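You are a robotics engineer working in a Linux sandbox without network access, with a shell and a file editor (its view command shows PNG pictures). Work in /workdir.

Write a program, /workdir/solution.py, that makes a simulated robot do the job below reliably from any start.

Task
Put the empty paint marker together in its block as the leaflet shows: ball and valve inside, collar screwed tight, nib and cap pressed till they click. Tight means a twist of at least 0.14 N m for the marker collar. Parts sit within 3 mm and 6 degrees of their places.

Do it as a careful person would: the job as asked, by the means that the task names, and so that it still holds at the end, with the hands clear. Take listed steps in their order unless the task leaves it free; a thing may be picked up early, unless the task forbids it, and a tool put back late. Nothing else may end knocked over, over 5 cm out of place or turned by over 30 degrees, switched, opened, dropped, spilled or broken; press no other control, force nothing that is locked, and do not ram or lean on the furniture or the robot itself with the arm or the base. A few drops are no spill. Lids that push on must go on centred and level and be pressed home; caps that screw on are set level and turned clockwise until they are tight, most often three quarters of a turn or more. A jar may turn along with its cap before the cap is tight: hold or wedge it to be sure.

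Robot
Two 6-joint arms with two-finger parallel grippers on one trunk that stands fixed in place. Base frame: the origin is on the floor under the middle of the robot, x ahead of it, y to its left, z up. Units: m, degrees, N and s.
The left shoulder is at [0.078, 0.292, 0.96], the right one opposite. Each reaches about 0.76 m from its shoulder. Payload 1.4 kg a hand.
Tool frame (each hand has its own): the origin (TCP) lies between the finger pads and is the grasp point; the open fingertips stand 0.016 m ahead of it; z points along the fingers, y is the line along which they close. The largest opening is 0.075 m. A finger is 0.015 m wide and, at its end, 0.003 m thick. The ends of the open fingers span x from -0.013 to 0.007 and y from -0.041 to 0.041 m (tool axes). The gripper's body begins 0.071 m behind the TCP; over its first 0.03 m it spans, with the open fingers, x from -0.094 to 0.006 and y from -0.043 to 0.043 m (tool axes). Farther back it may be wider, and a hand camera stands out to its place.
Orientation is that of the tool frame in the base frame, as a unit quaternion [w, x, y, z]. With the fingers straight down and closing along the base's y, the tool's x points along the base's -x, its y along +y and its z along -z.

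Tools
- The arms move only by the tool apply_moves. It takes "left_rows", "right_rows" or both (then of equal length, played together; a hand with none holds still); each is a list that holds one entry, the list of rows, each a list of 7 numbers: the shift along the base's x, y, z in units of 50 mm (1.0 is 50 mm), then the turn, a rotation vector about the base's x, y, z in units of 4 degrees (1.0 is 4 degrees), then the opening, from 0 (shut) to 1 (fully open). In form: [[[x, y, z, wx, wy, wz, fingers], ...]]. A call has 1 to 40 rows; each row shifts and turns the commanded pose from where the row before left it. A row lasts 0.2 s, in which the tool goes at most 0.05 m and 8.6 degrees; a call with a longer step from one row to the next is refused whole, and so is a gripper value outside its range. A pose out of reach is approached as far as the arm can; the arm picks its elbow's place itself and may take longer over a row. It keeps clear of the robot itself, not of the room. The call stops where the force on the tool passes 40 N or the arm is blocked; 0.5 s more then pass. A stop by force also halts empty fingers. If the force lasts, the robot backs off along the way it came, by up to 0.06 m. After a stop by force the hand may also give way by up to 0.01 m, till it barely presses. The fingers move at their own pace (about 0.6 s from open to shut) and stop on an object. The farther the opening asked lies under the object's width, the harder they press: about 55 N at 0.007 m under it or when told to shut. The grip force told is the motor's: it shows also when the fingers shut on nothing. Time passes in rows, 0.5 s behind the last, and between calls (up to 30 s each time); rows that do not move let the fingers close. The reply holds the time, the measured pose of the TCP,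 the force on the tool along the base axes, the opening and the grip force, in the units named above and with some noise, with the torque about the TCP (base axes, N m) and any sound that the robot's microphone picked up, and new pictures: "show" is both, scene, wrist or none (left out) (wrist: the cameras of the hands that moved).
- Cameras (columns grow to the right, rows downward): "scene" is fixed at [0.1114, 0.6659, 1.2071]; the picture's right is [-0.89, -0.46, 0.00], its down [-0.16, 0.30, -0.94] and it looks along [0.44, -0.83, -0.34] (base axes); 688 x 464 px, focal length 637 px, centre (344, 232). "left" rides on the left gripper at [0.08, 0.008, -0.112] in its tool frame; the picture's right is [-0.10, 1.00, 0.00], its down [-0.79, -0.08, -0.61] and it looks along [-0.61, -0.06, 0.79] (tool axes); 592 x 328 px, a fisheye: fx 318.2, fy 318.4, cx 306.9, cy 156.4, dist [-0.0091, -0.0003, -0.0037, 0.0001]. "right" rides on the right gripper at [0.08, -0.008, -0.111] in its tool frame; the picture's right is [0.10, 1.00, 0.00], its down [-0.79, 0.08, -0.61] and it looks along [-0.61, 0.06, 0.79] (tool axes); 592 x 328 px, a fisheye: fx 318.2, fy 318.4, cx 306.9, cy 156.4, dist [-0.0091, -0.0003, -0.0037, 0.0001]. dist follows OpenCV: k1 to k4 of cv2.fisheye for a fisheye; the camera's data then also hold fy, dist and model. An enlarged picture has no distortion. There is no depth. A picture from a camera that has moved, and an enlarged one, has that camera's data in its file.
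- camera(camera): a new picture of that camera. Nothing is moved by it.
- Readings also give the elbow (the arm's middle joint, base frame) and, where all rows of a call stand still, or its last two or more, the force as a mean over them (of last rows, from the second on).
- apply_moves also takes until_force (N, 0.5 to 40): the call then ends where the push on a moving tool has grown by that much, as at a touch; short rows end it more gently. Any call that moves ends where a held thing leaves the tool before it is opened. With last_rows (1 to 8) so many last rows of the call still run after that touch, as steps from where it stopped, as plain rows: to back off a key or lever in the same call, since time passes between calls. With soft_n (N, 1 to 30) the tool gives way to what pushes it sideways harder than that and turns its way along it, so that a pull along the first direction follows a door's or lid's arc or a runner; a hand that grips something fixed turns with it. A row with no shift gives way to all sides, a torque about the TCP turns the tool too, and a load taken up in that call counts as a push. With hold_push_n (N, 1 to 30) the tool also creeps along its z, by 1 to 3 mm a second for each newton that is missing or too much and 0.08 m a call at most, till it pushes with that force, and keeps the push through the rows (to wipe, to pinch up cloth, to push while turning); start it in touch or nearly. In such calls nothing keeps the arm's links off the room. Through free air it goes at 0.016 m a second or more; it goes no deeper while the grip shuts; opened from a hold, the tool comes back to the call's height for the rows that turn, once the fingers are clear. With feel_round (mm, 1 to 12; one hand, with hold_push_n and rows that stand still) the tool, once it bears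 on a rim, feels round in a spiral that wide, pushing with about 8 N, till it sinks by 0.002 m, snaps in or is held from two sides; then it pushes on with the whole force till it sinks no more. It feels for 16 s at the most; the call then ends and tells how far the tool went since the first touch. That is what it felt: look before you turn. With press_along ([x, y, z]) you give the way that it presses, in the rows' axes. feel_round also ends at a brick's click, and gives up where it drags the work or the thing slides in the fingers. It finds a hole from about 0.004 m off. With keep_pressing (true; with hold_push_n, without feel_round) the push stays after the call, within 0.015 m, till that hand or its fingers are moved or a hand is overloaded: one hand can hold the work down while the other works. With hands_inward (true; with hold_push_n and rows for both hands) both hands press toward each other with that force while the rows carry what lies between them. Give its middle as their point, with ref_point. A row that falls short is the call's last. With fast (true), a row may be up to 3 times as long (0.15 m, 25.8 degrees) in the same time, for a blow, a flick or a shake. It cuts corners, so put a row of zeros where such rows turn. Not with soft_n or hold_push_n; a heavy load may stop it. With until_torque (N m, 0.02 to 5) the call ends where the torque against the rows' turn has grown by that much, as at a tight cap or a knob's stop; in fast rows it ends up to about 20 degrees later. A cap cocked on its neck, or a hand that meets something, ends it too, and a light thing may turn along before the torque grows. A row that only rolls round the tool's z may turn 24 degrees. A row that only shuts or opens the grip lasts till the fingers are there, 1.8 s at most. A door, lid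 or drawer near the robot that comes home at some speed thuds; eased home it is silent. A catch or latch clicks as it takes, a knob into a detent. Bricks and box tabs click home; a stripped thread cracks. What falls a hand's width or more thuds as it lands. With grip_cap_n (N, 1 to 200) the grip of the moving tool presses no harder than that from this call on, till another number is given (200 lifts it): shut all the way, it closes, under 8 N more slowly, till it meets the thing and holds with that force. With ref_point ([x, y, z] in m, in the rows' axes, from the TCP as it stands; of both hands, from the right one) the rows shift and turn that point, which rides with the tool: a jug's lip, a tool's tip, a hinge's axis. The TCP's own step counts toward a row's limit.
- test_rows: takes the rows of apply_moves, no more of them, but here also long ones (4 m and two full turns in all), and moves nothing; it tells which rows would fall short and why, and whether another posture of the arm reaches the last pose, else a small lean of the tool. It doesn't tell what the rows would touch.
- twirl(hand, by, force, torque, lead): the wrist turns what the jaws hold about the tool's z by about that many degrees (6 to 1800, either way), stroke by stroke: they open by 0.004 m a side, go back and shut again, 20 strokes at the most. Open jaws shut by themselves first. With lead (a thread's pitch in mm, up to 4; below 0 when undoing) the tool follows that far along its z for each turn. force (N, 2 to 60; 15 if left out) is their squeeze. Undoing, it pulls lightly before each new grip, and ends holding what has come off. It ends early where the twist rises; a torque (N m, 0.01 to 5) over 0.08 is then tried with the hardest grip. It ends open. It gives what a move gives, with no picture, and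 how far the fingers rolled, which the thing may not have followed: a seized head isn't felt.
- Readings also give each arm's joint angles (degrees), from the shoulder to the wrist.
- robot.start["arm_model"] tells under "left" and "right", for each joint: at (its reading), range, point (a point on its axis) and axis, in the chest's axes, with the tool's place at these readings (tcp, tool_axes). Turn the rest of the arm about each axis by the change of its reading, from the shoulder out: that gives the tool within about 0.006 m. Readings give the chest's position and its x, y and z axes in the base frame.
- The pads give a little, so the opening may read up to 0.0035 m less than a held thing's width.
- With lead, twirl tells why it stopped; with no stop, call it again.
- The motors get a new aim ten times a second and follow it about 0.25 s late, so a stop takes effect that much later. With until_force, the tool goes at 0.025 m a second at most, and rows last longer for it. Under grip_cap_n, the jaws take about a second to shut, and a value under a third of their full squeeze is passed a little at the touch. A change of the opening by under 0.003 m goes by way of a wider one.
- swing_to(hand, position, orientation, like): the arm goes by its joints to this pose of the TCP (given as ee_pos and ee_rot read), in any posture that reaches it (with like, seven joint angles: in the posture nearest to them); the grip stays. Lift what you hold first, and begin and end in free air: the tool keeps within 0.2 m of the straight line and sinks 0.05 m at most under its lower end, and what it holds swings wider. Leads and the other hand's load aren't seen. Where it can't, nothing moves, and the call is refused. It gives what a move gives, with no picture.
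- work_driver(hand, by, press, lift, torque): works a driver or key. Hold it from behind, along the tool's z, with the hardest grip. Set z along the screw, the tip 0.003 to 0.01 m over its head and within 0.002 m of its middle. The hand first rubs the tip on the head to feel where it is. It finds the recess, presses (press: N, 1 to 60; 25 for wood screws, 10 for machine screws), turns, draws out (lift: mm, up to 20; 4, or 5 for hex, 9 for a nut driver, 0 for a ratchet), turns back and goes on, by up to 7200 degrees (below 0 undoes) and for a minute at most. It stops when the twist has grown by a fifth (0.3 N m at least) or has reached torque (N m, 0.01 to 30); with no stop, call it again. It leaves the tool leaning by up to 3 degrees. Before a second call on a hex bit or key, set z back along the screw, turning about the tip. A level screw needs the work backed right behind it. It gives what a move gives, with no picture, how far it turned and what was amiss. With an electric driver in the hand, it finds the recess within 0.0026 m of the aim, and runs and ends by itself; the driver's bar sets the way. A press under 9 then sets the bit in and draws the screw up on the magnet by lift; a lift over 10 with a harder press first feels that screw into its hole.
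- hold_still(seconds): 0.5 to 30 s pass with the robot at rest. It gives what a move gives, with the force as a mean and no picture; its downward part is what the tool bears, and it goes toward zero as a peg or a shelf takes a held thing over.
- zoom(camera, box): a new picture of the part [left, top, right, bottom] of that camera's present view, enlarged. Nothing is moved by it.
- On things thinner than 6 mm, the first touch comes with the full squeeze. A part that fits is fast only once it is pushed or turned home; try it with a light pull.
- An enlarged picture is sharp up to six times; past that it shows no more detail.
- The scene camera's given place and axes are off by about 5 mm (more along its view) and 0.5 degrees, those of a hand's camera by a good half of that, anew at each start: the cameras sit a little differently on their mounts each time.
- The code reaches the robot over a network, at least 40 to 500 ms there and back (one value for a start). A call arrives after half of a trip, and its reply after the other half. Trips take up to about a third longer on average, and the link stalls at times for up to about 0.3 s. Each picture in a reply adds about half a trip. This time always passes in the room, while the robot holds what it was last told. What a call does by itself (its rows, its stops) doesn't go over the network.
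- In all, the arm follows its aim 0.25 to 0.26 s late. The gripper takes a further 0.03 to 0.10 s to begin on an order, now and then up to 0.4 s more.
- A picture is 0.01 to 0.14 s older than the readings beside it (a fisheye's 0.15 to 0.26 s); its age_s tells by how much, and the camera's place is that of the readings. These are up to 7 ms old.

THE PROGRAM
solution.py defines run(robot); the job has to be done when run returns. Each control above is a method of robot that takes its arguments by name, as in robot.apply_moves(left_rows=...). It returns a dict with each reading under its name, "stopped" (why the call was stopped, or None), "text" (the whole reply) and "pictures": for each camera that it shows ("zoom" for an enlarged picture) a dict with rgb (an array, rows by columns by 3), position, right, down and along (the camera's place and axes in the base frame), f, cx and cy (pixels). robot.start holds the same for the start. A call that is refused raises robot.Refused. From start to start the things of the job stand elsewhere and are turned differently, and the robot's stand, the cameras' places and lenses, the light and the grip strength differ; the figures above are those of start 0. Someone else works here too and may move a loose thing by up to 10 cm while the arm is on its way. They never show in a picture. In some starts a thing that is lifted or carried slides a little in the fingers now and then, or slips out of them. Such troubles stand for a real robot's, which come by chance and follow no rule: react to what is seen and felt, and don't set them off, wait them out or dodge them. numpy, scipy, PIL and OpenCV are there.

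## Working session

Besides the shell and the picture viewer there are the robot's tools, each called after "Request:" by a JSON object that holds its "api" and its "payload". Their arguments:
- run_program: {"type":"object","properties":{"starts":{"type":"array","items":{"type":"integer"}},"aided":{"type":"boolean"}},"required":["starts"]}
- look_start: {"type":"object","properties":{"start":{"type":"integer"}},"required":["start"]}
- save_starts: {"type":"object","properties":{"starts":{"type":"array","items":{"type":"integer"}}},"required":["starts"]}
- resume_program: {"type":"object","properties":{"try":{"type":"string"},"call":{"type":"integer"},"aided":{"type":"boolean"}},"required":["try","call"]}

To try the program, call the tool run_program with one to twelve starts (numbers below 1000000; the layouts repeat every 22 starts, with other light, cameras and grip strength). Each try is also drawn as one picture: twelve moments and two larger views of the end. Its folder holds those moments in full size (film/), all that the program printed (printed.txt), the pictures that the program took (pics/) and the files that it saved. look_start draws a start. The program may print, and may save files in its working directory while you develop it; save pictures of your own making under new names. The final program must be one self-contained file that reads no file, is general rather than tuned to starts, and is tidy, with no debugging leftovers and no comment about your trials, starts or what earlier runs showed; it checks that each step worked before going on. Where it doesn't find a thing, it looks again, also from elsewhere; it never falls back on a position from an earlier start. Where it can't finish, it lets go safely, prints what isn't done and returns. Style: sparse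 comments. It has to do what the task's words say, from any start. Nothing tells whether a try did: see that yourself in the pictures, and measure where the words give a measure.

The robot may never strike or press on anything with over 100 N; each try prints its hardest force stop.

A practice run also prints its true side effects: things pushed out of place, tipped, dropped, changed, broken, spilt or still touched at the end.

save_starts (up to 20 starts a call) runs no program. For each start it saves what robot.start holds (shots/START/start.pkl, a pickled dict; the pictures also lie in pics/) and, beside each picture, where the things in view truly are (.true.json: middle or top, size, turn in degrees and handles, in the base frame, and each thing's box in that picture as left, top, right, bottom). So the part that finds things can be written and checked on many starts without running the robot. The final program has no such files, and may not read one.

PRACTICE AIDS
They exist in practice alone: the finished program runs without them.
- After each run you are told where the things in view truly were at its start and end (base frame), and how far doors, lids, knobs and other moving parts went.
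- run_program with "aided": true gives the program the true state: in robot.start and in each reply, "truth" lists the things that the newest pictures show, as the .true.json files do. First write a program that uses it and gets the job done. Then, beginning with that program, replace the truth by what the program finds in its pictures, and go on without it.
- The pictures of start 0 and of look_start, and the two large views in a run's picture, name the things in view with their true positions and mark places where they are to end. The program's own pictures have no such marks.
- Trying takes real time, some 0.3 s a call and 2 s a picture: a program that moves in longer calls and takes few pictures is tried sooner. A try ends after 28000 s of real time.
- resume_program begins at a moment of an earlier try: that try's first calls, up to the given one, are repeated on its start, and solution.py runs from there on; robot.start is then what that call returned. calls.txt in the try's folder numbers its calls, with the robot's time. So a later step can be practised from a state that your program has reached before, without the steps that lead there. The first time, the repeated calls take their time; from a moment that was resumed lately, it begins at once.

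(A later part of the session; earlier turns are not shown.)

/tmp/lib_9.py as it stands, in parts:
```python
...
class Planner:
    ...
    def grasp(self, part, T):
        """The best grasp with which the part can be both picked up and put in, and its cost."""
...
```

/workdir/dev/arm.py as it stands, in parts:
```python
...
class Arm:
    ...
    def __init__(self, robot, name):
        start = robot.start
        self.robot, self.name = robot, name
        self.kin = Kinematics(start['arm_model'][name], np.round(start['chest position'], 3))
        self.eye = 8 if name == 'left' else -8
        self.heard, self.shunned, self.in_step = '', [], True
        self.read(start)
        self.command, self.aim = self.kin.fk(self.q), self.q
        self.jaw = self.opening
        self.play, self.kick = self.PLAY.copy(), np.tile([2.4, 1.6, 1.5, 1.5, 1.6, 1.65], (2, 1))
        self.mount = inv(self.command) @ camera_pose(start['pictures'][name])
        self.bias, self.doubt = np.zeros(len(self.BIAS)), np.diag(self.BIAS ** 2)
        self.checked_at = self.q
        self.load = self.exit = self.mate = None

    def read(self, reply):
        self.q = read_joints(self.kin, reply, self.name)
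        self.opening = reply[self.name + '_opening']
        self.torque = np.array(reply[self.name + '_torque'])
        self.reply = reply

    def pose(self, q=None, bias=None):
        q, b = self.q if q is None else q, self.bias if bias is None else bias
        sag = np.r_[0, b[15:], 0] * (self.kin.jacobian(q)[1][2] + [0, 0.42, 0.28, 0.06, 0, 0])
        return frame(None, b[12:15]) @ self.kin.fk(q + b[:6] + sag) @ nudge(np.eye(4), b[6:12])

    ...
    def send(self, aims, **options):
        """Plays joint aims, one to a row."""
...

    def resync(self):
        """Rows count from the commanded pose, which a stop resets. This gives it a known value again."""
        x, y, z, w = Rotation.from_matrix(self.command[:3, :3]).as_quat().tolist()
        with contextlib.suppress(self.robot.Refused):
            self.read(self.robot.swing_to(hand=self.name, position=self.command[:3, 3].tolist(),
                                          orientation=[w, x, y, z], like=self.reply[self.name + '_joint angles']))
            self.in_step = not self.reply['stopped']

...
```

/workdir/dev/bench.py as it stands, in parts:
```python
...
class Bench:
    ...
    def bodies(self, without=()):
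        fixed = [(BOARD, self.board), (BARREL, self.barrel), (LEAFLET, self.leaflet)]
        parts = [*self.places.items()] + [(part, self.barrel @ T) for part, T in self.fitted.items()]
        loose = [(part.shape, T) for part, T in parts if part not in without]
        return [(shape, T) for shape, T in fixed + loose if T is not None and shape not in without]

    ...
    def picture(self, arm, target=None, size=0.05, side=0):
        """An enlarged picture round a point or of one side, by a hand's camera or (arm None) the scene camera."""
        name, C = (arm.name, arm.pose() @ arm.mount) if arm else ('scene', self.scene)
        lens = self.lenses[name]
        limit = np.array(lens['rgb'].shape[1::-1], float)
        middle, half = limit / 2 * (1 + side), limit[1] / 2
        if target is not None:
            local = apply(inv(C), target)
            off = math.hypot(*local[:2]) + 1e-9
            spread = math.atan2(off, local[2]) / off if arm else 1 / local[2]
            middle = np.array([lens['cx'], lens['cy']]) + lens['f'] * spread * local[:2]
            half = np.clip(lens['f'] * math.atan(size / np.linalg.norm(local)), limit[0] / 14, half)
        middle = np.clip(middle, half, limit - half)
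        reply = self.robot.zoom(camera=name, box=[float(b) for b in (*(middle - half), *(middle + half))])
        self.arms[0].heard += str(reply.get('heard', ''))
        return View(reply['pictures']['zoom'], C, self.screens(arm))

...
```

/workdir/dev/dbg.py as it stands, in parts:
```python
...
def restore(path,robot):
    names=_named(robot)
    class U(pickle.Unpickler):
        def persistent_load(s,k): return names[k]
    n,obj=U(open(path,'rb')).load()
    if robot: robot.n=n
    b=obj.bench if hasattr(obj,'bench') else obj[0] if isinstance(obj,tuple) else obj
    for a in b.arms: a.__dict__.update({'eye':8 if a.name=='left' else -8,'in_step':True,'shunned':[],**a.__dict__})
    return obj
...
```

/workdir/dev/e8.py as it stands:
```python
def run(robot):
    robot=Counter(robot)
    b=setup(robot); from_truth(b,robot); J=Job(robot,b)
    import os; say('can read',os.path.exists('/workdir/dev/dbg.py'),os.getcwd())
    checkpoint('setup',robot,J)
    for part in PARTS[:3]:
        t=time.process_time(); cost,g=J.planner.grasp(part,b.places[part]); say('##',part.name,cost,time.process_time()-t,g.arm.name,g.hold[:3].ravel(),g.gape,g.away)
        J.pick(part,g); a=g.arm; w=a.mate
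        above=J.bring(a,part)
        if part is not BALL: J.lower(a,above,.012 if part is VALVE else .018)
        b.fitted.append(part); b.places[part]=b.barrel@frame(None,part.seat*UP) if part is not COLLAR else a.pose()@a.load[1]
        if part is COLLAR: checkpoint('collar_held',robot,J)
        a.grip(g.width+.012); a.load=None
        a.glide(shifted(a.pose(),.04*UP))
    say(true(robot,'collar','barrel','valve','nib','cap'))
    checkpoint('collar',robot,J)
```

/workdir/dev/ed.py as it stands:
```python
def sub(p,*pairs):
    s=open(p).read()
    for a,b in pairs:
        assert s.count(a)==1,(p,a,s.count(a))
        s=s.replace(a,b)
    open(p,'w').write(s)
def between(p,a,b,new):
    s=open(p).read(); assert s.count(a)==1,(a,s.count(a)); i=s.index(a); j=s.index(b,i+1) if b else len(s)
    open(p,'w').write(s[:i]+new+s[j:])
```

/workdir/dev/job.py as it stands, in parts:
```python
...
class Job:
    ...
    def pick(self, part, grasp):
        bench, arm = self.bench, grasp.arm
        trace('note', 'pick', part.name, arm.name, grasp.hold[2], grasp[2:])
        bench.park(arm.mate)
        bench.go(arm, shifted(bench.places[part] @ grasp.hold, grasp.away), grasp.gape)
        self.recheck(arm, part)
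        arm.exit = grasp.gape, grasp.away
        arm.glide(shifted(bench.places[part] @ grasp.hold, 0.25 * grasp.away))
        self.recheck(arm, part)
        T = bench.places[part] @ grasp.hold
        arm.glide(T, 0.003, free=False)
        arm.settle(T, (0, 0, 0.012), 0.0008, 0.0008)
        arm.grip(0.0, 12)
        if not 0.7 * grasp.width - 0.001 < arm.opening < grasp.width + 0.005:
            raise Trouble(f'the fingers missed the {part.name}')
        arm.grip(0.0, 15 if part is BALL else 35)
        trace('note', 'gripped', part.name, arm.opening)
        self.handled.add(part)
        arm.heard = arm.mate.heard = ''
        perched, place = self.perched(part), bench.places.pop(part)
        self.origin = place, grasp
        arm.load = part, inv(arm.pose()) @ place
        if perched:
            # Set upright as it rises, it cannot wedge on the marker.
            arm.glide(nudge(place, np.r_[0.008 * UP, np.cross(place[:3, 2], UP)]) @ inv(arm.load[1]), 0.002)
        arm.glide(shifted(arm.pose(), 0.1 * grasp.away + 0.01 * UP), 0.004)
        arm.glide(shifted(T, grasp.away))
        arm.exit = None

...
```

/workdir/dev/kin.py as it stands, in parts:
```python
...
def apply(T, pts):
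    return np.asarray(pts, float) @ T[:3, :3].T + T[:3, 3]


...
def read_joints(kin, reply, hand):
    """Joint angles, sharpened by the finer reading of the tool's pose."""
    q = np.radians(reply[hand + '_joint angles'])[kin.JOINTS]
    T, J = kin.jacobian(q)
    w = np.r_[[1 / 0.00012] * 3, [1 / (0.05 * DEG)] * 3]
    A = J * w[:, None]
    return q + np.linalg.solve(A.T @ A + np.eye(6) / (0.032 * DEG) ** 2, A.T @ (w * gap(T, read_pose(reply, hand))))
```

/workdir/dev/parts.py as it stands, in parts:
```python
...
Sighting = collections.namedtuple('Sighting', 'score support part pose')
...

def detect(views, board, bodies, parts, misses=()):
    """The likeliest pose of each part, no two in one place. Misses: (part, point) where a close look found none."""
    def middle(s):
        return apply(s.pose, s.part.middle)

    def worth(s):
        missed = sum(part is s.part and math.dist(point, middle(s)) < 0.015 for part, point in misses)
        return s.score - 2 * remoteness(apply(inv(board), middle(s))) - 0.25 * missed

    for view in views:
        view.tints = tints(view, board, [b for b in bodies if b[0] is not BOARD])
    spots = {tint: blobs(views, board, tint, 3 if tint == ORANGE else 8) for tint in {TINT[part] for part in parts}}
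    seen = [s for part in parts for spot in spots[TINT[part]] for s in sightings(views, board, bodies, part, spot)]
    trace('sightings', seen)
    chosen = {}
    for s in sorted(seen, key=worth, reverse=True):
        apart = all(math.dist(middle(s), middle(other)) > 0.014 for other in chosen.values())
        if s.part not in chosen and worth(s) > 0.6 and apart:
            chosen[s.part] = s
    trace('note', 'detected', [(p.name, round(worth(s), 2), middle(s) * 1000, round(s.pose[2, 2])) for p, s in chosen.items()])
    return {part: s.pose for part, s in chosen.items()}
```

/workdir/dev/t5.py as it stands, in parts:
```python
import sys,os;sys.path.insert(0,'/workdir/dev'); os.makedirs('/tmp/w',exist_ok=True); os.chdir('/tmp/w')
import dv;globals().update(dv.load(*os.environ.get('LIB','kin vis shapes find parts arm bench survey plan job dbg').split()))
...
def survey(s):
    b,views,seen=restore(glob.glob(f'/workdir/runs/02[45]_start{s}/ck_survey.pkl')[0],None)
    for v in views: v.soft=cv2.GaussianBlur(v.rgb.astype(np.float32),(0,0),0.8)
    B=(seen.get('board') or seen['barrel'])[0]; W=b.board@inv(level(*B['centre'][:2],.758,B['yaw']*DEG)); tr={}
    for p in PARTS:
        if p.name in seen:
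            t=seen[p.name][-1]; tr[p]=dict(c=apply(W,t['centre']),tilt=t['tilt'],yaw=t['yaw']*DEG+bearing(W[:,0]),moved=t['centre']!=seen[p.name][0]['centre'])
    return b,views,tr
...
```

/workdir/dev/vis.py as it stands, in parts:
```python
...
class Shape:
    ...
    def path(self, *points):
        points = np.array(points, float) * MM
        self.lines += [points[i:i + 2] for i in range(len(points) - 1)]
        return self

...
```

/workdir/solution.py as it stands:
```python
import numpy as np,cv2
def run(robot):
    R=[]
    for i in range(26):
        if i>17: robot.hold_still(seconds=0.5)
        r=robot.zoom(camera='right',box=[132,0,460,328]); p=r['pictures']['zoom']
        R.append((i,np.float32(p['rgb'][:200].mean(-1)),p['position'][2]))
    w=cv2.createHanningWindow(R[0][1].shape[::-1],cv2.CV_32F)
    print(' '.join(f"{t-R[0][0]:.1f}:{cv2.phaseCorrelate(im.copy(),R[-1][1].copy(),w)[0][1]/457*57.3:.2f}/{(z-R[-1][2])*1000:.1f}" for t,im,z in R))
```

Request:
{"api": "resume_program", "payload": {"try": "054_start229", "call": 71, "aided": true}}

```text
start 229: the program ran to its end; ended at 145 s after 34 calls; force stops 0; side effects: none; picture: runs/056_start229/film.png
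truly, at the start (base frame, m): mixing ball middle [0.575, -0.012, 0.763], turned -111.0 degrees; marker valve middle [0.485, -0.148, 0.748], turned -161.0 degrees; marker collar middle [0.426, 0.084, 0.753], turned -126.0 degrees; felt nib middle [0.355, -0.02, 0.757], turned 90.0 degrees; jumbo marker cap middle [0.231, -0.113, 0.754], turned 40.0 degrees; empty marker barrel middle [0.424, -0.085, 0.81], turned -135.0 degrees; marker filling board middle [0.424, -0.085, 0.767], turned -135.0 degrees; paint marker leaflet middle [0.572, -0.354, 0.873], turned -132.0 degrees
truly, at the end (base frame, m): mixing ball middle [0.575, -0.012, 0.763], turned -111.0 degrees; marker valve middle [0.485, -0.148, 0.748], turned -161.0 degrees; marker collar middle [0.426, 0.084, 0.753], turned -126.0 degrees; felt nib middle [0.355, -0.02, 0.757], turned 90.0 degrees; jumbo marker cap middle [0.231, -0.113, 0.754], turned 40.0 degrees; empty marker barrel middle [0.424, -0.085, 0.81], turned -135.0 degrees; marker filling board middle [0.424, -0.085, 0.767], turned -135.0 degrees; paint marker leaflet middle [0.572, -0.354, 0.873], turned -132.0 degrees
0.0:1.39/0.1 1.0:0.08/0.0 2.0:0.02/0.0 3.0:0.02/0.0 4.0:0.01/0.0 5.0:0.02/0.0 6.0:0.01/0.0 7.0:0.01/0.0 8.0:0.02/0.0 9.0:0.01/0.0 10.0:0.02/0.0 11.0:0.01/0.0 12.0:0.01/0.0 13.0:0.01/0.0 14.0:0.01/0.0 15.0:0.01/0.0 16.0:0.01/0.0 17.0:0.01/0.0 18.0:0.01/0.0 19.0:0.01/0.0 20.0:0.00/0.0 21.0:0.00/0.0 22.0:0.00/0.0 23.0:-0.00/0.0 24.0:0.00/0.0 25.0:-0.00/0.0
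```

```bash
cd /workdir && grep zoom runs/056_start229/calls.txt | tail -26 | awk '{print $2}' | xargs
```

```text
131.8 132.0 132.2 132.3 132.5 132.6 132.8 132.9 133.1 133.3 133.4 133.6 133.7 133.9 134.0 134.2 134.3 134.5 135.8 137.0 138.2 139.5 140.7 142.0 143.2 144.5
```

```bash
cd /workdir && sed -n '/^class Shape/,/def contour/p' dev/vis.py | grep -n "def \|planes" ; python - <<'E'
import sys; sys.path.insert(0,'/workdir/dev')
from ed import sub
sub('/workdir/dev/arm.py',
('''        self.heard, self.shunned, self.in_step = '', [], True
''','''        self.heard, self.shunned, self.in_step, self.q = '', [], True, np.zeros(6)
'''),
('''        self.q = read_joints(self.kin, reply, self.name)
''','''        before, self.q = self.q, read_joints(self.kin, reply, self.name)
        self.astir = np.abs(self.q - before).max() > 0.5 * DEG
'''),
('''    def resync(self):''','''    def calm(self):
        """Waits till the arm stands still: stretched out, it trails its aim past the end of a call."""
        for _ in range(4):
            if self.astir:
                self.send([self.aim])

    def resync(self):'''))
sub('/workdir/dev/bench.py',
('''        name, C = (arm.name, arm.pose() @ arm.mount) if arm''','''        for each in self.arms:
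            each.calm()
        name, C = (arm.name, arm.pose() @ arm.mount) if arm'''))
sub('/workdir/dev/parts.py',
('''def detect(views''','''def intrudes(a, b):
    """Tells whether the core of one sighted part would lie in or against another."""
    core = apply(inv(b.pose) @ a.pose, np.linspace(BALL.middle, a.part.length * UP - BALL.middle, 4))
    return any((core @ planes[:, :3].T + planes[:, 3]).max(1).min() < 0.003 for planes in b.part.shape.planes)


def detect(views'''),
('''        apart = all(math.dist(middle(s), middle(other)) > 0.014 for other in chosen.values())
''','''        apart = not any(intrudes(s, other) or intrudes(other, s) for other in chosen.values())
'''))
sub('/workdir/dev/job.py',('< grasp.width + 0.005:','< 1.1 * grasp.width:'))
sub('/workdir/dev/dbg.py',("'in_step':True,","'in_step':True,'astir':False,"))
E
cat runs/05[34]_*/log.txt runs/04[2349]_*/log.txt | awk '/^pick/{match($0,/\(0\.[0-9]+/); w=substr($0,RSTART+1,RLENGTH-1)} /^gripped/{printf "%s %.2f\n",$2,$3/w}' | sort -k1,1 -k2,2n | awk '{if($1!=p){if(p)print p,a,b; p=$1;a=$2} b=$2} END{print p,a,b}'
cat > dev/t32.py <<'E'
exec(open('/workdir/dev/t5.py').read())
from multiprocessing import Pool
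def one(s):
    b,views,tr=survey(s); b.places={}
    G=detect.__globals__; got={}
    G['trace']=lambda k,*a: got.update(seen=a[0]) if k=='sightings' else 0
    pl=detect(views,b.board,b.bodies(),list(PARTS))
    err={p.name[:2]:round(1000*math.dist(apply(pl[p],p.middle)[:2],tr[p]['c'][:2])) if p in pl else None for p in tr}
    others=[Sighting(0,0,p,T) for p,T in pl.items() if p is not BALL]
    balls=sorted((round(float(x.score),2) for x in got['seen'] if x.part is BALL and not any(intrudes(x,o) or intrudes(o,x) for o in others)),reverse=True)
    return s,err,balls[:2]
S=sorted({int(d.split('start')[1].split('/')[0]) for d in glob.glob('/workdir/runs/02[45]_start*/ck_survey.pkl')})
cv2.setNumThreads(0)
for r in Pool(4).map(one,S): print(*r)
E
OMP_NUM_THREADS=1 OPENBLAS_NUM_THREADS=1 timeout 550 python dev/t32.py
```

```text
4:    def __init__(self):
5:        self.pieces, self.planes, self.lines, self.rings, self.flanks = [], [], [], [], []
8:    def solid(self, points, creases=False):
10:        planes = half_spaces(points)
12:        self.planes.append(planes)
14:            on = np.abs(points @ planes[:, :3].T + planes[:, 3]) < 2e-5
20:    def box(self, low, high):
23:    def path(self, *points):
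28:    def oblong(self, x, y, z, dx, dy):
32:    def ring(self, r, z, x=0.0, y=0.0):
36:    def lathe(self, *profile, rings=(0, -1)):
43:    def sphere(self, r):
49:    def points(self):
52:    def lowest(self, T):
55:    def contour(self, eye, step):
ball 0.86 1.21
cap 0.94 0.98
collar 0.89 1.09
nib 0.88 0.97
valve 0.90 0.96Traceback (most recent call last):
  File "/workdir/dev/t32.py", line 14, in <module>
    for r in Pool(4).map(one,S): print(*r)
             ~~~~~~~~~~~^^^^^^^
    return self._map_async(func, iterable, mapstar, chunksize).get()
           ~~~~~~~~~~~~~~~~~~~~~~~~~~~~~~~~~~~~~~~~~~~~~~~~~~~~~~~^^
    raise self._value
    put(task)
    ~~~^^^^^^
    self._send_bytes(_ForkingPickler.dumps(obj))
                     ~~~~~~~~~~~~~~~~~~~~~^^^^^
    cls(buf, protocol).dump(obj)
    ~~~~~~~~~~~~~~~~~~~~~~~^^^^^
_pickle.PicklingError: Can't pickle <function one at 0x7f97d9893920>: attribute lookup one on dv failed
```

```bash
cd /workdir && python - <<'E'
import sys; sys.path.insert(0,'/workdir/dev')
from ed import sub
sub('/workdir/dev/job.py',('< 1.1 * grasp.width:','< grasp.width + (0.001 if part is BALL else 0.005):'))
sub('/workdir/dev/t32.py',("for r in Pool(4).map(one,S): print(*r)","for s in S[int(sys.argv[1])::4]: print(*one(s))"))
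E
export OMP_NUM_THREADS=1 OPENBLAS_NUM_THREADS=1; for k in 0 1 2 3; do timeout 550 python dev/t32.py $k > /tmp/o$k.txt 2>&1 & sleep 1; done; wait; cat /tmp/o[0-3].txt | sort -n | tr -d "'"
```

```text
0 {ba: 0, va: 0, co: 0, ni: 0, ca: 0} [1.43, 0.45]
1 {ba: 4, va: 0, co: 0, ni: 0, ca: 0} [0.95, 0.79]
2 {ba: 3, va: 0, co: 1, ni: 1, ca: 0} [1.34]
3 {ba: 4, va: 1, co: 0, ni: 1, ca: 1} [1.22]
4 {ba: 1, va: 0, co: 1, ni: 0, ca: 0} [1.32, 0.59]
5 {ba: 2, va: 0, co: 1, ni: 0, ca: 1} [1.46, 1.01]
6 {ba: 1, va: 1, co: 0, ni: 1, ca: 1} [1.4, 0.57]
7 {ba: 2, va: 0, co: 0, ni: 0, ca: 0} [1.44, 0.4]
8 {ba: 3, va: 1, co: 0, ni: 1, ca: 1} [1.24, 0.19]
9 {ba: 0, va: 0, co: 1, ni: 0, ca: 1} [1.39, 0.65]
10 {ba: 2, va: 0, co: 0, ni: 1, ca: 0} [1.15, 0.69]
11 {ba: 2, va: 0, co: 0, ni: 0, ca: 1} [1.25, 0.68]
12 {ba: 1, va: 0, co: 1, ni: 1, ca: 1} [1.43, 0.73]
13 {ba: 3, va: 1, co: 0, ni: 1, ca: 1} [1.23, 0.29]
14 {ba: 1, va: 1, co: 0, ni: 0, ca: 0} [1.36]
15 {ba: 2, va: 0, co: 0, ni: 0, ca: 0} [1.37, 0.54]
16 {ba: 1, va: 0, co: 0, ni: 0, ca: 0} [1.42, 0.7]
17 {ba: 2, va: 0, co: 0, ni: 0, ca: 0} [1.47]
18 {ba: 3, va: 1, co: 1, ni: 6, ca: 1} [1.18, 0.51]
19 {ba: 3, va: 0, co: 0, ni: 0, ca: 0} [1.19, 0.61]
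20 {ba: 0, va: 0, co: 1, ni: 1, ca: 1} [1.44]
21 {ba: 1, va: 1, co: 1, ni: 1, ca: 1} [1.43, 0.78]
```

```bash
cd /workdir && python dev/final.py && wc -l solution.py && diff <(cat dev/final_051.py) solution.py | head -200
```

```text
2223 lines; 0 over 120; longest 120
2222 solution.py
739a740,745
> def intrudes(a, b):
>     """Tells whether the core of one sighted part would lie in or against another."""
>     core = apply(inv(b.pose) @ a.pose, np.linspace(BALL.middle, a.part.length * UP - BALL.middle, 4))
>     return any((core @ planes[:, :3].T + planes[:, 3]).max(1).min() < 0.003 for planes in b.part.shape.planes)
> 
> 
755c761
<         apart = all(math.dist(middle(s), middle(other)) > 0.014 for other in chosen.values())
---
>         apart = not any(intrudes(s, other) or intrudes(other, s) for other in chosen.values())
804c810
<         self.heard, self.shunned, self.in_step = '', [], True
---
>         self.heard, self.shunned, self.in_step, self.q = '', [], True, np.zeros(6)
815c821,822
<         self.q = read_joints(self.kin, reply, self.name)
---
>         before, self.q = self.q, read_joints(self.kin, reply, self.name)
>         self.astir = np.abs(self.q - before).max() > 0.5 * DEG
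905a913,918
>     def calm(self):
>         """Waits till the arm stands still: stretched out, it trails its aim past the end of a call."""
>         for _ in range(4):
>             if self.astir:
>                 self.send([self.aim])
> 
1206a1220,1221
>         for each in self.arms:
>             each.calm()
1741c1756
<             T, fit = refine(views, part.shape, start, prior, reaches, bodies, 3.0 if part is BALL else 7.0)
---
>             T, fit = refine(views, part.shape, start, prior, reaches, bodies, 1.5 if part is BALL else 7.0)
1840c1855,1859
<         return any(sound in arm.heard for arm in self.bench.arms)
---
>         """How often a sound was heard since the last part was picked up."""
>         return sum(arm.heard.count(sound) for arm in self.bench.arms)
> 
>     def clicked(self):
>         return self.heard('snap') > self.heard('pop')
1865c1884
<         if not 0.7 * grasp.width - 0.001 < arm.opening < grasp.width + 0.005:
---
>         if not 0.7 * grasp.width - 0.001 < arm.opening < grasp.width + (0.001 if part is BALL else 0.005):
2130,2131c2149,2150
<         bench = self.bench
<         if self.heard('snap'):
---
>         bench, pops = self.bench, self.heard('pop')
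>         if self.clicked():
2149c2168
<             if self.heard('snap'):
---
>             if self.clicked():
2151d2169
<         arm.send([q + push * 2] * 2)
2154,2155c2172,2174
<         if not self.heard('snap'):
<             raise Trouble(f'the {part.name} did not click')
---
>         # A part that has clicked before and stays silent under the full push is home too.
>         if not (self.clicked() or self.heard('snap') and self.heard('pop') == pops):
>             raise Trouble(f'the {part.name} did not click home')
```

```bash
cd /workdir && wc -l solution.py && python -m py_compile solution.py && echo ok && cp solution.py dev/final_057.py && ls -d runs/* 2>/dev/null | tail -3; ls
```

```text
2222 solution.py
ok
runs/054_start236
runs/055_start229
runs/056_start229
__pycache__
dev
pics
runs
shots
solution.py
start0
```

Request:
{"api": "run_program", "payload": {"starts": [242,243,244,245,246,247,248,249,250,251,252,257]}}

```text
start 242: the program ran to its end; ended at 908 s after 676 calls; force stops 0; side effects: none; picture: runs/057_start242/film.png
truly, at the start (base frame, m): mixing ball middle [0.538, 0.167, 0.763], turned -108.0 degrees; marker valve middle [0.582, 0.169, 0.775], turned 52.0 degrees; marker collar middle [0.481, 0.163, 0.762], turned 114.0 degrees; felt nib middle [0.498, 0.032, 0.775], turned -74.0 degrees; jumbo marker cap middle [0.53, -0.098, 0.782], turned -72.0 degrees; empty marker barrel middle [0.56, 0.04, 0.81], turned -90.0 degrees; marker filling board middle [0.56, 0.04, 0.767], turned -90.0 degrees
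truly, at the end (base frame, m): marker valve middle [0.56, 0.04, 0.857], turned 62.0 degrees; marker collar middle [0.559, 0.04, 0.871], turned 121.0 degrees; jumbo marker cap middle [0.559, 0.04, 0.893], turned -40.0 degrees; empty marker barrel middle [0.559, 0.04, 0.81], turned -69.0 degrees
The marker is put together.

start 243: the program ran to its end; ended at 1051 s after 619 calls; force stops 0; side effects: none; picture: runs/057_start243/film.png
truly, at the start (base frame, m): mixing ball middle [0.541, -0.152, 0.763], turned -167.0 degrees; marker valve middle [0.554, -0.002, 0.775], turned -96.0 degrees; marker collar middle [0.489, -0.114, 0.78], turned 100.0 degrees; felt nib middle [0.529, 0.082, 0.775], turned -86.0 degrees; jumbo marker cap middle [0.453, 0.168, 0.782], turned 101.0 degrees; empty marker barrel middle [0.51, 0.04, 0.81], turned -90.0 degrees; marker filling board middle [0.51, 0.04, 0.767], turned -90.0 degrees
truly, at the end (base frame, m): marker valve middle [0.51, 0.04, 0.857], turned -151.0 degrees; marker collar middle [0.51, 0.04, 0.871], turned 101.0 degrees; felt nib middle [0.51, 0.04, 0.895], turned -79.0 degrees; jumbo marker cap middle [0.51, 0.04, 0.893], turned 82.0 degrees; empty marker barrel middle [0.51, 0.04, 0.81], turned -89.0 degrees
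The marker is put together.

start 244: the program ran to its end; ended at 1079 s after 740 calls; force stops 0; side effects: none; picture: runs/057_start244/film.png
truly, at the start (base frame, m): marker valve middle [0.546, 0.131, 0.775], turned -43.0 degrees; marker collar middle [0.674, -0.161, 0.753], turned -87.0 degrees; felt nib middle [0.475, 0.096, 0.757], turned -178.0 degrees; jumbo marker cap middle [0.503, 0.179, 0.782], turned -72.0 degrees
truly, at the end (base frame, m): marker valve middle [0.559, -0.01, 0.857], turned -92.0 degrees; marker collar middle [0.559, -0.01, 0.871], turned -105.0 degrees; felt nib middle [0.559, -0.01, 0.895], turned -105.0 degrees; jumbo marker cap middle [0.559, -0.01, 0.893], turned -88.0 degrees
The marker is put together.

start 245: the program ran to its end; ended at 1110 s after 606 calls; force stops 0; side effects: none; picture: runs/057_start245/film.png
truly, at the start (base frame, m): mixing ball middle [0.547, 0.012, 0.763], turned 156.0 degrees; marker valve middle [0.413, 0.103, 0.775], turned -155.0 degrees; marker collar middle [0.52, -0.049, 0.78], turned -79.0 degrees; felt nib middle [0.427, -0.023, 0.747], turned -179.0 degrees; jumbo marker cap middle [0.472, 0.115, 0.782], turned -59.0 degrees; empty marker barrel middle [0.438, 0.071, 0.81], turned -45.0 degrees; marker filling board middle [0.438, 0.071, 0.767], turned -45.0 degrees; paint marker leaflet middle [0.605, 0.197, 0.873], turned -42.0 degrees
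truly, at the end (base frame, m): marker valve middle [0.438, 0.071, 0.857], turned -134.0 degrees; marker collar middle [0.438, 0.071, 0.871], turned -63.0 degrees; felt nib middle [0.438, 0.071, 0.895], turned -63.0 degrees; jumbo marker cap middle [0.438, 0.071, 0.893], turned -34.0 degrees; paint marker leaflet middle [0.605, 0.197, 0.873], turned -42.0 degrees; empty marker barrel middle [0.438, 0.071, 0.81], turned -43.0 degrees; marker filling board middle [0.438, 0.071, 0.767], turned -45.0 degrees
The marker is put together.

start 246: the program ran to its end; ended at 1163 s after 836 calls; force stops 0; side effects: none; picture: runs/057_start246/film.png
truly, at the start (base frame, m): mixing ball middle [0.602, 0.24, 0.763], turned 14.0 degrees; marker valve middle [0.503, 0.086, 0.775], turned -130.0 degrees; marker collar middle [0.454, 0.163, 0.753], turned 98.0 degrees; felt nib middle [0.456, -0.006, 0.757], turned 130.0 degrees; jumbo marker cap middle [0.528, 0.223, 0.782], turned 150.0 degrees; empty marker barrel middle [0.56, 0.09, 0.81], turned -90.0 degrees; marker filling board middle [0.56, 0.09, 0.767], turned -90.0 degrees
truly, at the end (base frame, m): marker valve middle [0.558, 0.088, 0.857], turned -125.0 degrees; marker collar middle [0.558, 0.088, 0.871], turned -29.0 degrees; felt nib middle [0.558, 0.088, 0.895], turned 151.0 degrees; jumbo marker cap middle [0.558, 0.088, 0.893], turned 145.0 degrees; empty marker barrel middle [0.558, 0.088, 0.81], turned -90.0 degrees; marker filling board middle [0.558, 0.087, 0.767], turned -90.0 degrees; paint marker leaflet middle [0.753, 0.228, 0.873], turned -88.0 degrees
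The marker is put together.

start 247: the program ran to its end; ended at 1222 s after 710 calls; force stops 0; side effects: none; picture: runs/057_start247/film.png
truly, at the start (base frame, m): mixing ball middle [0.366, -0.187, 0.763], turned -40.0 degrees; marker valve middle [0.34, -0.057, 0.757], turned -34.0 degrees; marker collar middle [0.496, -0.177, 0.753], turned 29.0 degrees; felt nib middle [0.407, 0.024, 0.745], turned -135.0 degrees; jumbo marker cap middle [0.623, -0.032, 0.753], turned -138.0 degrees; empty marker barrel middle [0.424, -0.085, 0.81], turned -135.0 degrees; marker filling board middle [0.424, -0.085, 0.767], turned -135.0 degrees; paint marker leaflet middle [0.664, -0.201, 0.873], turned -130.0 degrees
truly, at the end (base frame, m): mixing ball middle [0.42, -0.086, 0.766], turned -18.0 degrees; marker valve middle [0.425, -0.084, 0.857], turned -14.0 degrees; marker collar middle [0.424, -0.085, 0.871], turned 107.0 degrees; felt nib middle [0.424, -0.085, 0.895], turned 106.0 degrees; jumbo marker cap middle [0.424, -0.085, 0.893], turned 17.0 degrees; empty marker barrel middle [0.424, -0.085, 0.81], turned -135.0 degrees; paint marker leaflet middle [0.664, -0.201, 0.873], turned -130.0 degrees; marker filling board middle [0.424, -0.085, 0.767], turned -135.0 degrees
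The marker is put together.

start 248: the program ran to its end; ended at 990 s after 558 calls; force stops 0; side effects: none; picture: runs/057_start248/film.png
truly, at the start (base frame, m): mixing ball middle [0.445, 0.005, 0.763], turned 29.0 degrees; marker valve middle [0.456, -0.054, 0.757], turned -157.0 degrees; marker collar middle [0.544, -0.069, 0.78], turned 20.0 degrees; felt nib middle [0.37, 0.016, 0.757], turned -53.0 degrees; jumbo marker cap middle [0.363, 0.067, 0.782], turned 52.0 degrees; empty marker barrel middle [0.438, 0.071, 0.81], turned -45.0 degrees; marker filling board middle [0.438, 0.071, 0.767], turned -45.0 degrees; paint marker leaflet middle [0.523, 0.307, 0.873], turned -34.0 degrees
truly, at the end (base frame, m): marker valve middle [0.438, 0.07, 0.857], turned -144.0 degrees; marker collar middle [0.438, 0.071, 0.871], turned 32.0 degrees; felt nib middle [0.438, 0.071, 0.895], turned 32.0 degrees; jumbo marker cap middle [0.438, 0.071, 0.893], turned 100.0 degrees; paint marker leaflet middle [0.523, 0.307, 0.873], turned -34.0 degrees; empty marker barrel middle [0.438, 0.071, 0.81], turned -47.0 degrees; marker filling board middle [0.438, 0.071, 0.767], turned -45.0 degrees
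The marker is put together.

start 249: the program ran to its end; ended at 1236 s after 694 calls; force stops 0; side effects: none; picture: runs/057_start249/film.png
truly, at the start (base frame, m): marker valve middle [0.53, 0.067, 0.775], turned 54.0 degrees; marker collar middle [0.515, -0.253, 0.78], turned -168.0 degrees; felt nib middle [0.471, -0.091, 0.757], turned -169.0 degrees; jumbo marker cap middle [0.514, -0.189, 0.782], turned 21.0 degrees
truly, at the end (base frame, m): marker valve middle [0.56, -0.06, 0.857], turned 32.0 degrees; marker collar middle [0.56, -0.06, 0.871], turned -150.0 degrees; felt nib middle [0.56, -0.06, 0.895], turned -150.0 degrees; jumbo marker cap middle [0.56, -0.06, 0.893], turned 36.0 degrees; empty marker barrel middle [0.56, -0.06, 0.81], turned -88.0 degrees
The marker is put together.

start 250: the program ran to its end; ended at 1147 s after 690 calls; force stops 0; side effects: none; picture: runs/057_start250/film.png
truly, at the start (base frame, m): mixing ball middle [0.481, 0.095, 0.763], turned -64.0 degrees; marker valve middle [0.465, 0.044, 0.775], turned -134.0 degrees; marker collar middle [0.663, -0.057, 0.753], turned -117.0 degrees; felt nib middle [0.392, 0.093, 0.775], turned -17.0 degrees; jumbo marker cap middle [0.511, -0.075, 0.782], turned 5.0 degrees; empty marker barrel middle [0.438, 0.071, 0.81], turned -45.0 degrees; marker filling board middle [0.438, 0.071, 0.767], turned -45.0 degrees; paint marker leaflet middle [0.595, 0.27, 0.873], turned -56.0 degrees
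truly, at the end (base frame, m): marker valve middle [0.438, 0.069, 0.857], turned 150.0 degrees; marker collar middle [0.438, 0.069, 0.871], turned -112.0 degrees; felt nib middle [0.438, 0.069, 0.895], turned 68.0 degrees; jumbo marker cap middle [0.438, 0.069, 0.893], turned 19.0 degrees; paint marker leaflet middle [0.595, 0.27, 0.873], turned -56.0 degrees; empty marker barrel middle [0.438, 0.069, 0.81], turned -47.0 degrees; marker filling board middle [0.438, 0.069, 0.767], turned -45.0 degrees
The marker is put together.

start 251: the program ran to its end; ended at 1112 s after 668 calls; force stops 0; side effects: none; picture: runs/057_start251/film.png
truly, at the start (base frame, m): mixing ball middle [0.575, -0.012, 0.763], turned -111.0 degrees; marker valve middle [0.485, -0.148, 0.748], turned -161.0 degrees; marker collar middle [0.426, 0.084, 0.753], turned -126.0 degrees; felt nib middle [0.355, -0.02, 0.757], turned 90.0 degrees; jumbo marker cap middle [0.231, -0.113, 0.754], turned 40.0 degrees; empty marker barrel middle [0.424, -0.085, 0.81], turned -135.0 degrees; marker filling board middle [0.424, -0.085, 0.767], turned -135.0 degrees; paint marker leaflet middle [0.572, -0.354, 0.873], turned -132.0 degrees
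truly, at the end (base frame, m): marker valve middle [0.424, -0.085, 0.857], turned -31.0 degrees; marker collar middle [0.424, -0.085, 0.871], turned 39.0 degrees; felt nib middle [0.424, -0.085, 0.895], turned 39.0 degrees; jumbo marker cap middle [0.424, -0.085, 0.893], turned -7.0 degrees; paint marker leaflet middle [0.572, -0.354, 0.873], turned -132.0 degrees; empty marker barrel middle [0.424, -0.085, 0.81], turned -136.0 degrees; marker filling board middle [0.424, -0.085, 0.767], turned -135.0 degrees
The marker is put together.

start 252: the program ran to its end; ended at 987 s after 588 calls; force stops 0; side effects: none; picture: runs/057_start252/film.png
truly, at the start (base frame, m): marker valve middle [0.494, 0.076, 0.775], turned 129.0 degrees; marker collar middle [0.534, -0.056, 0.78], turned 4.0 degrees; felt nib middle [0.336, -0.062, 0.757], turned -104.0 degrees; jumbo marker cap middle [0.435, -0.018, 0.782], turned 160.0 degrees; empty marker barrel middle [0.424, -0.085, 0.81], turned -135.0 degrees; marker filling board middle [0.424, -0.085, 0.767], turned -135.0 degrees; paint marker leaflet middle [0.561, -0.322, 0.873], turned -124.0 degrees
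truly, at the end (base frame, m): marker valve middle [0.425, -0.086, 0.857], turned 111.0 degrees; marker collar middle [0.425, -0.085, 0.871], turned 2.0 degrees; felt nib middle [0.425, -0.085, 0.895], turned -178.0 degrees; jumbo marker cap middle [0.425, -0.085, 0.893], turned -168.0 degrees; paint marker leaflet middle [0.561, -0.322, 0.873], turned -124.0 degrees; empty marker barrel middle [0.425, -0.085, 0.81], turned -136.0 degrees; marker filling board middle [0.424, -0.085, 0.767], turned -135.0 degrees
The marker is put together.

start 257: the program ran to its end; ended at 1011 s after 672 calls; force stops 0; side effects: none; picture: runs/057_start257/film.png
truly, at the start (base frame, m): marker valve middle [0.579, 0.135, 0.775], turned -46.0 degrees; marker collar middle [0.459, -0.088, 0.753], turned 89.0 degrees; felt nib middle [0.465, 0.001, 0.757], turned -19.0 degrees; jumbo marker cap middle [0.524, -0.301, 0.753], turned -173.0 degrees; empty marker barrel middle [0.56, -0.06, 0.81], turned -90.0 degrees; marker filling board middle [0.56, -0.06, 0.767], turned -90.0 degrees
truly, at the end (base frame, m): marker valve middle [0.554, -0.062, 0.857], turned -45.0 degrees; marker collar middle [0.554, -0.062, 0.871], turned -104.0 degrees; felt nib middle [0.554, -0.062, 0.895], turned 75.0 degrees; jumbo marker cap middle [0.524, -0.301, 0.753], turned -173.0 degrees; empty marker barrel middle [0.554, -0.062, 0.81], turned -75.0 degrees; marker filling board middle [0.554, -0.061, 0.767], turned -90.0 degrees
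the right arm fell short: stopped in row 1 (right hand): the arm was blocked (hand on something outside); the commanded pose is now the measured one
the slot in the collar is not seen
the slot in the collar is not seen
the slot in the collar is not seen
the slot in the collar is not seen
the slot in the collar is not seen
Not done: press the nib in, press the cap on
```

```bash
cd /workdir && cat runs/057_start257/printed.txt | head -30; wc -l runs/057_start257/calls.txt; grep -n -i "blocked\|snap\|click\|pop\|thud" runs/057_start257/calls.txt | cut -c1-260 | head -30; sed -n 1,3p runs/057_start257/calls.txt | cut -c1-300
```

```text
the right arm fell short: stopped in row 1 (right hand): the arm was blocked (hand on something outside); the commanded pose is now the measured one
the slot in the collar is not seen
the slot in the collar is not seen
the slot in the collar is not seen
the slot in the collar is not seen
the slot in the collar is not seen
Not done: press the nib in, press the cap on
672 runs/057_start257/calls.txt
1 3.2 s apply_moves
2 6.8 s apply_moves
3 6.9 s camera
```

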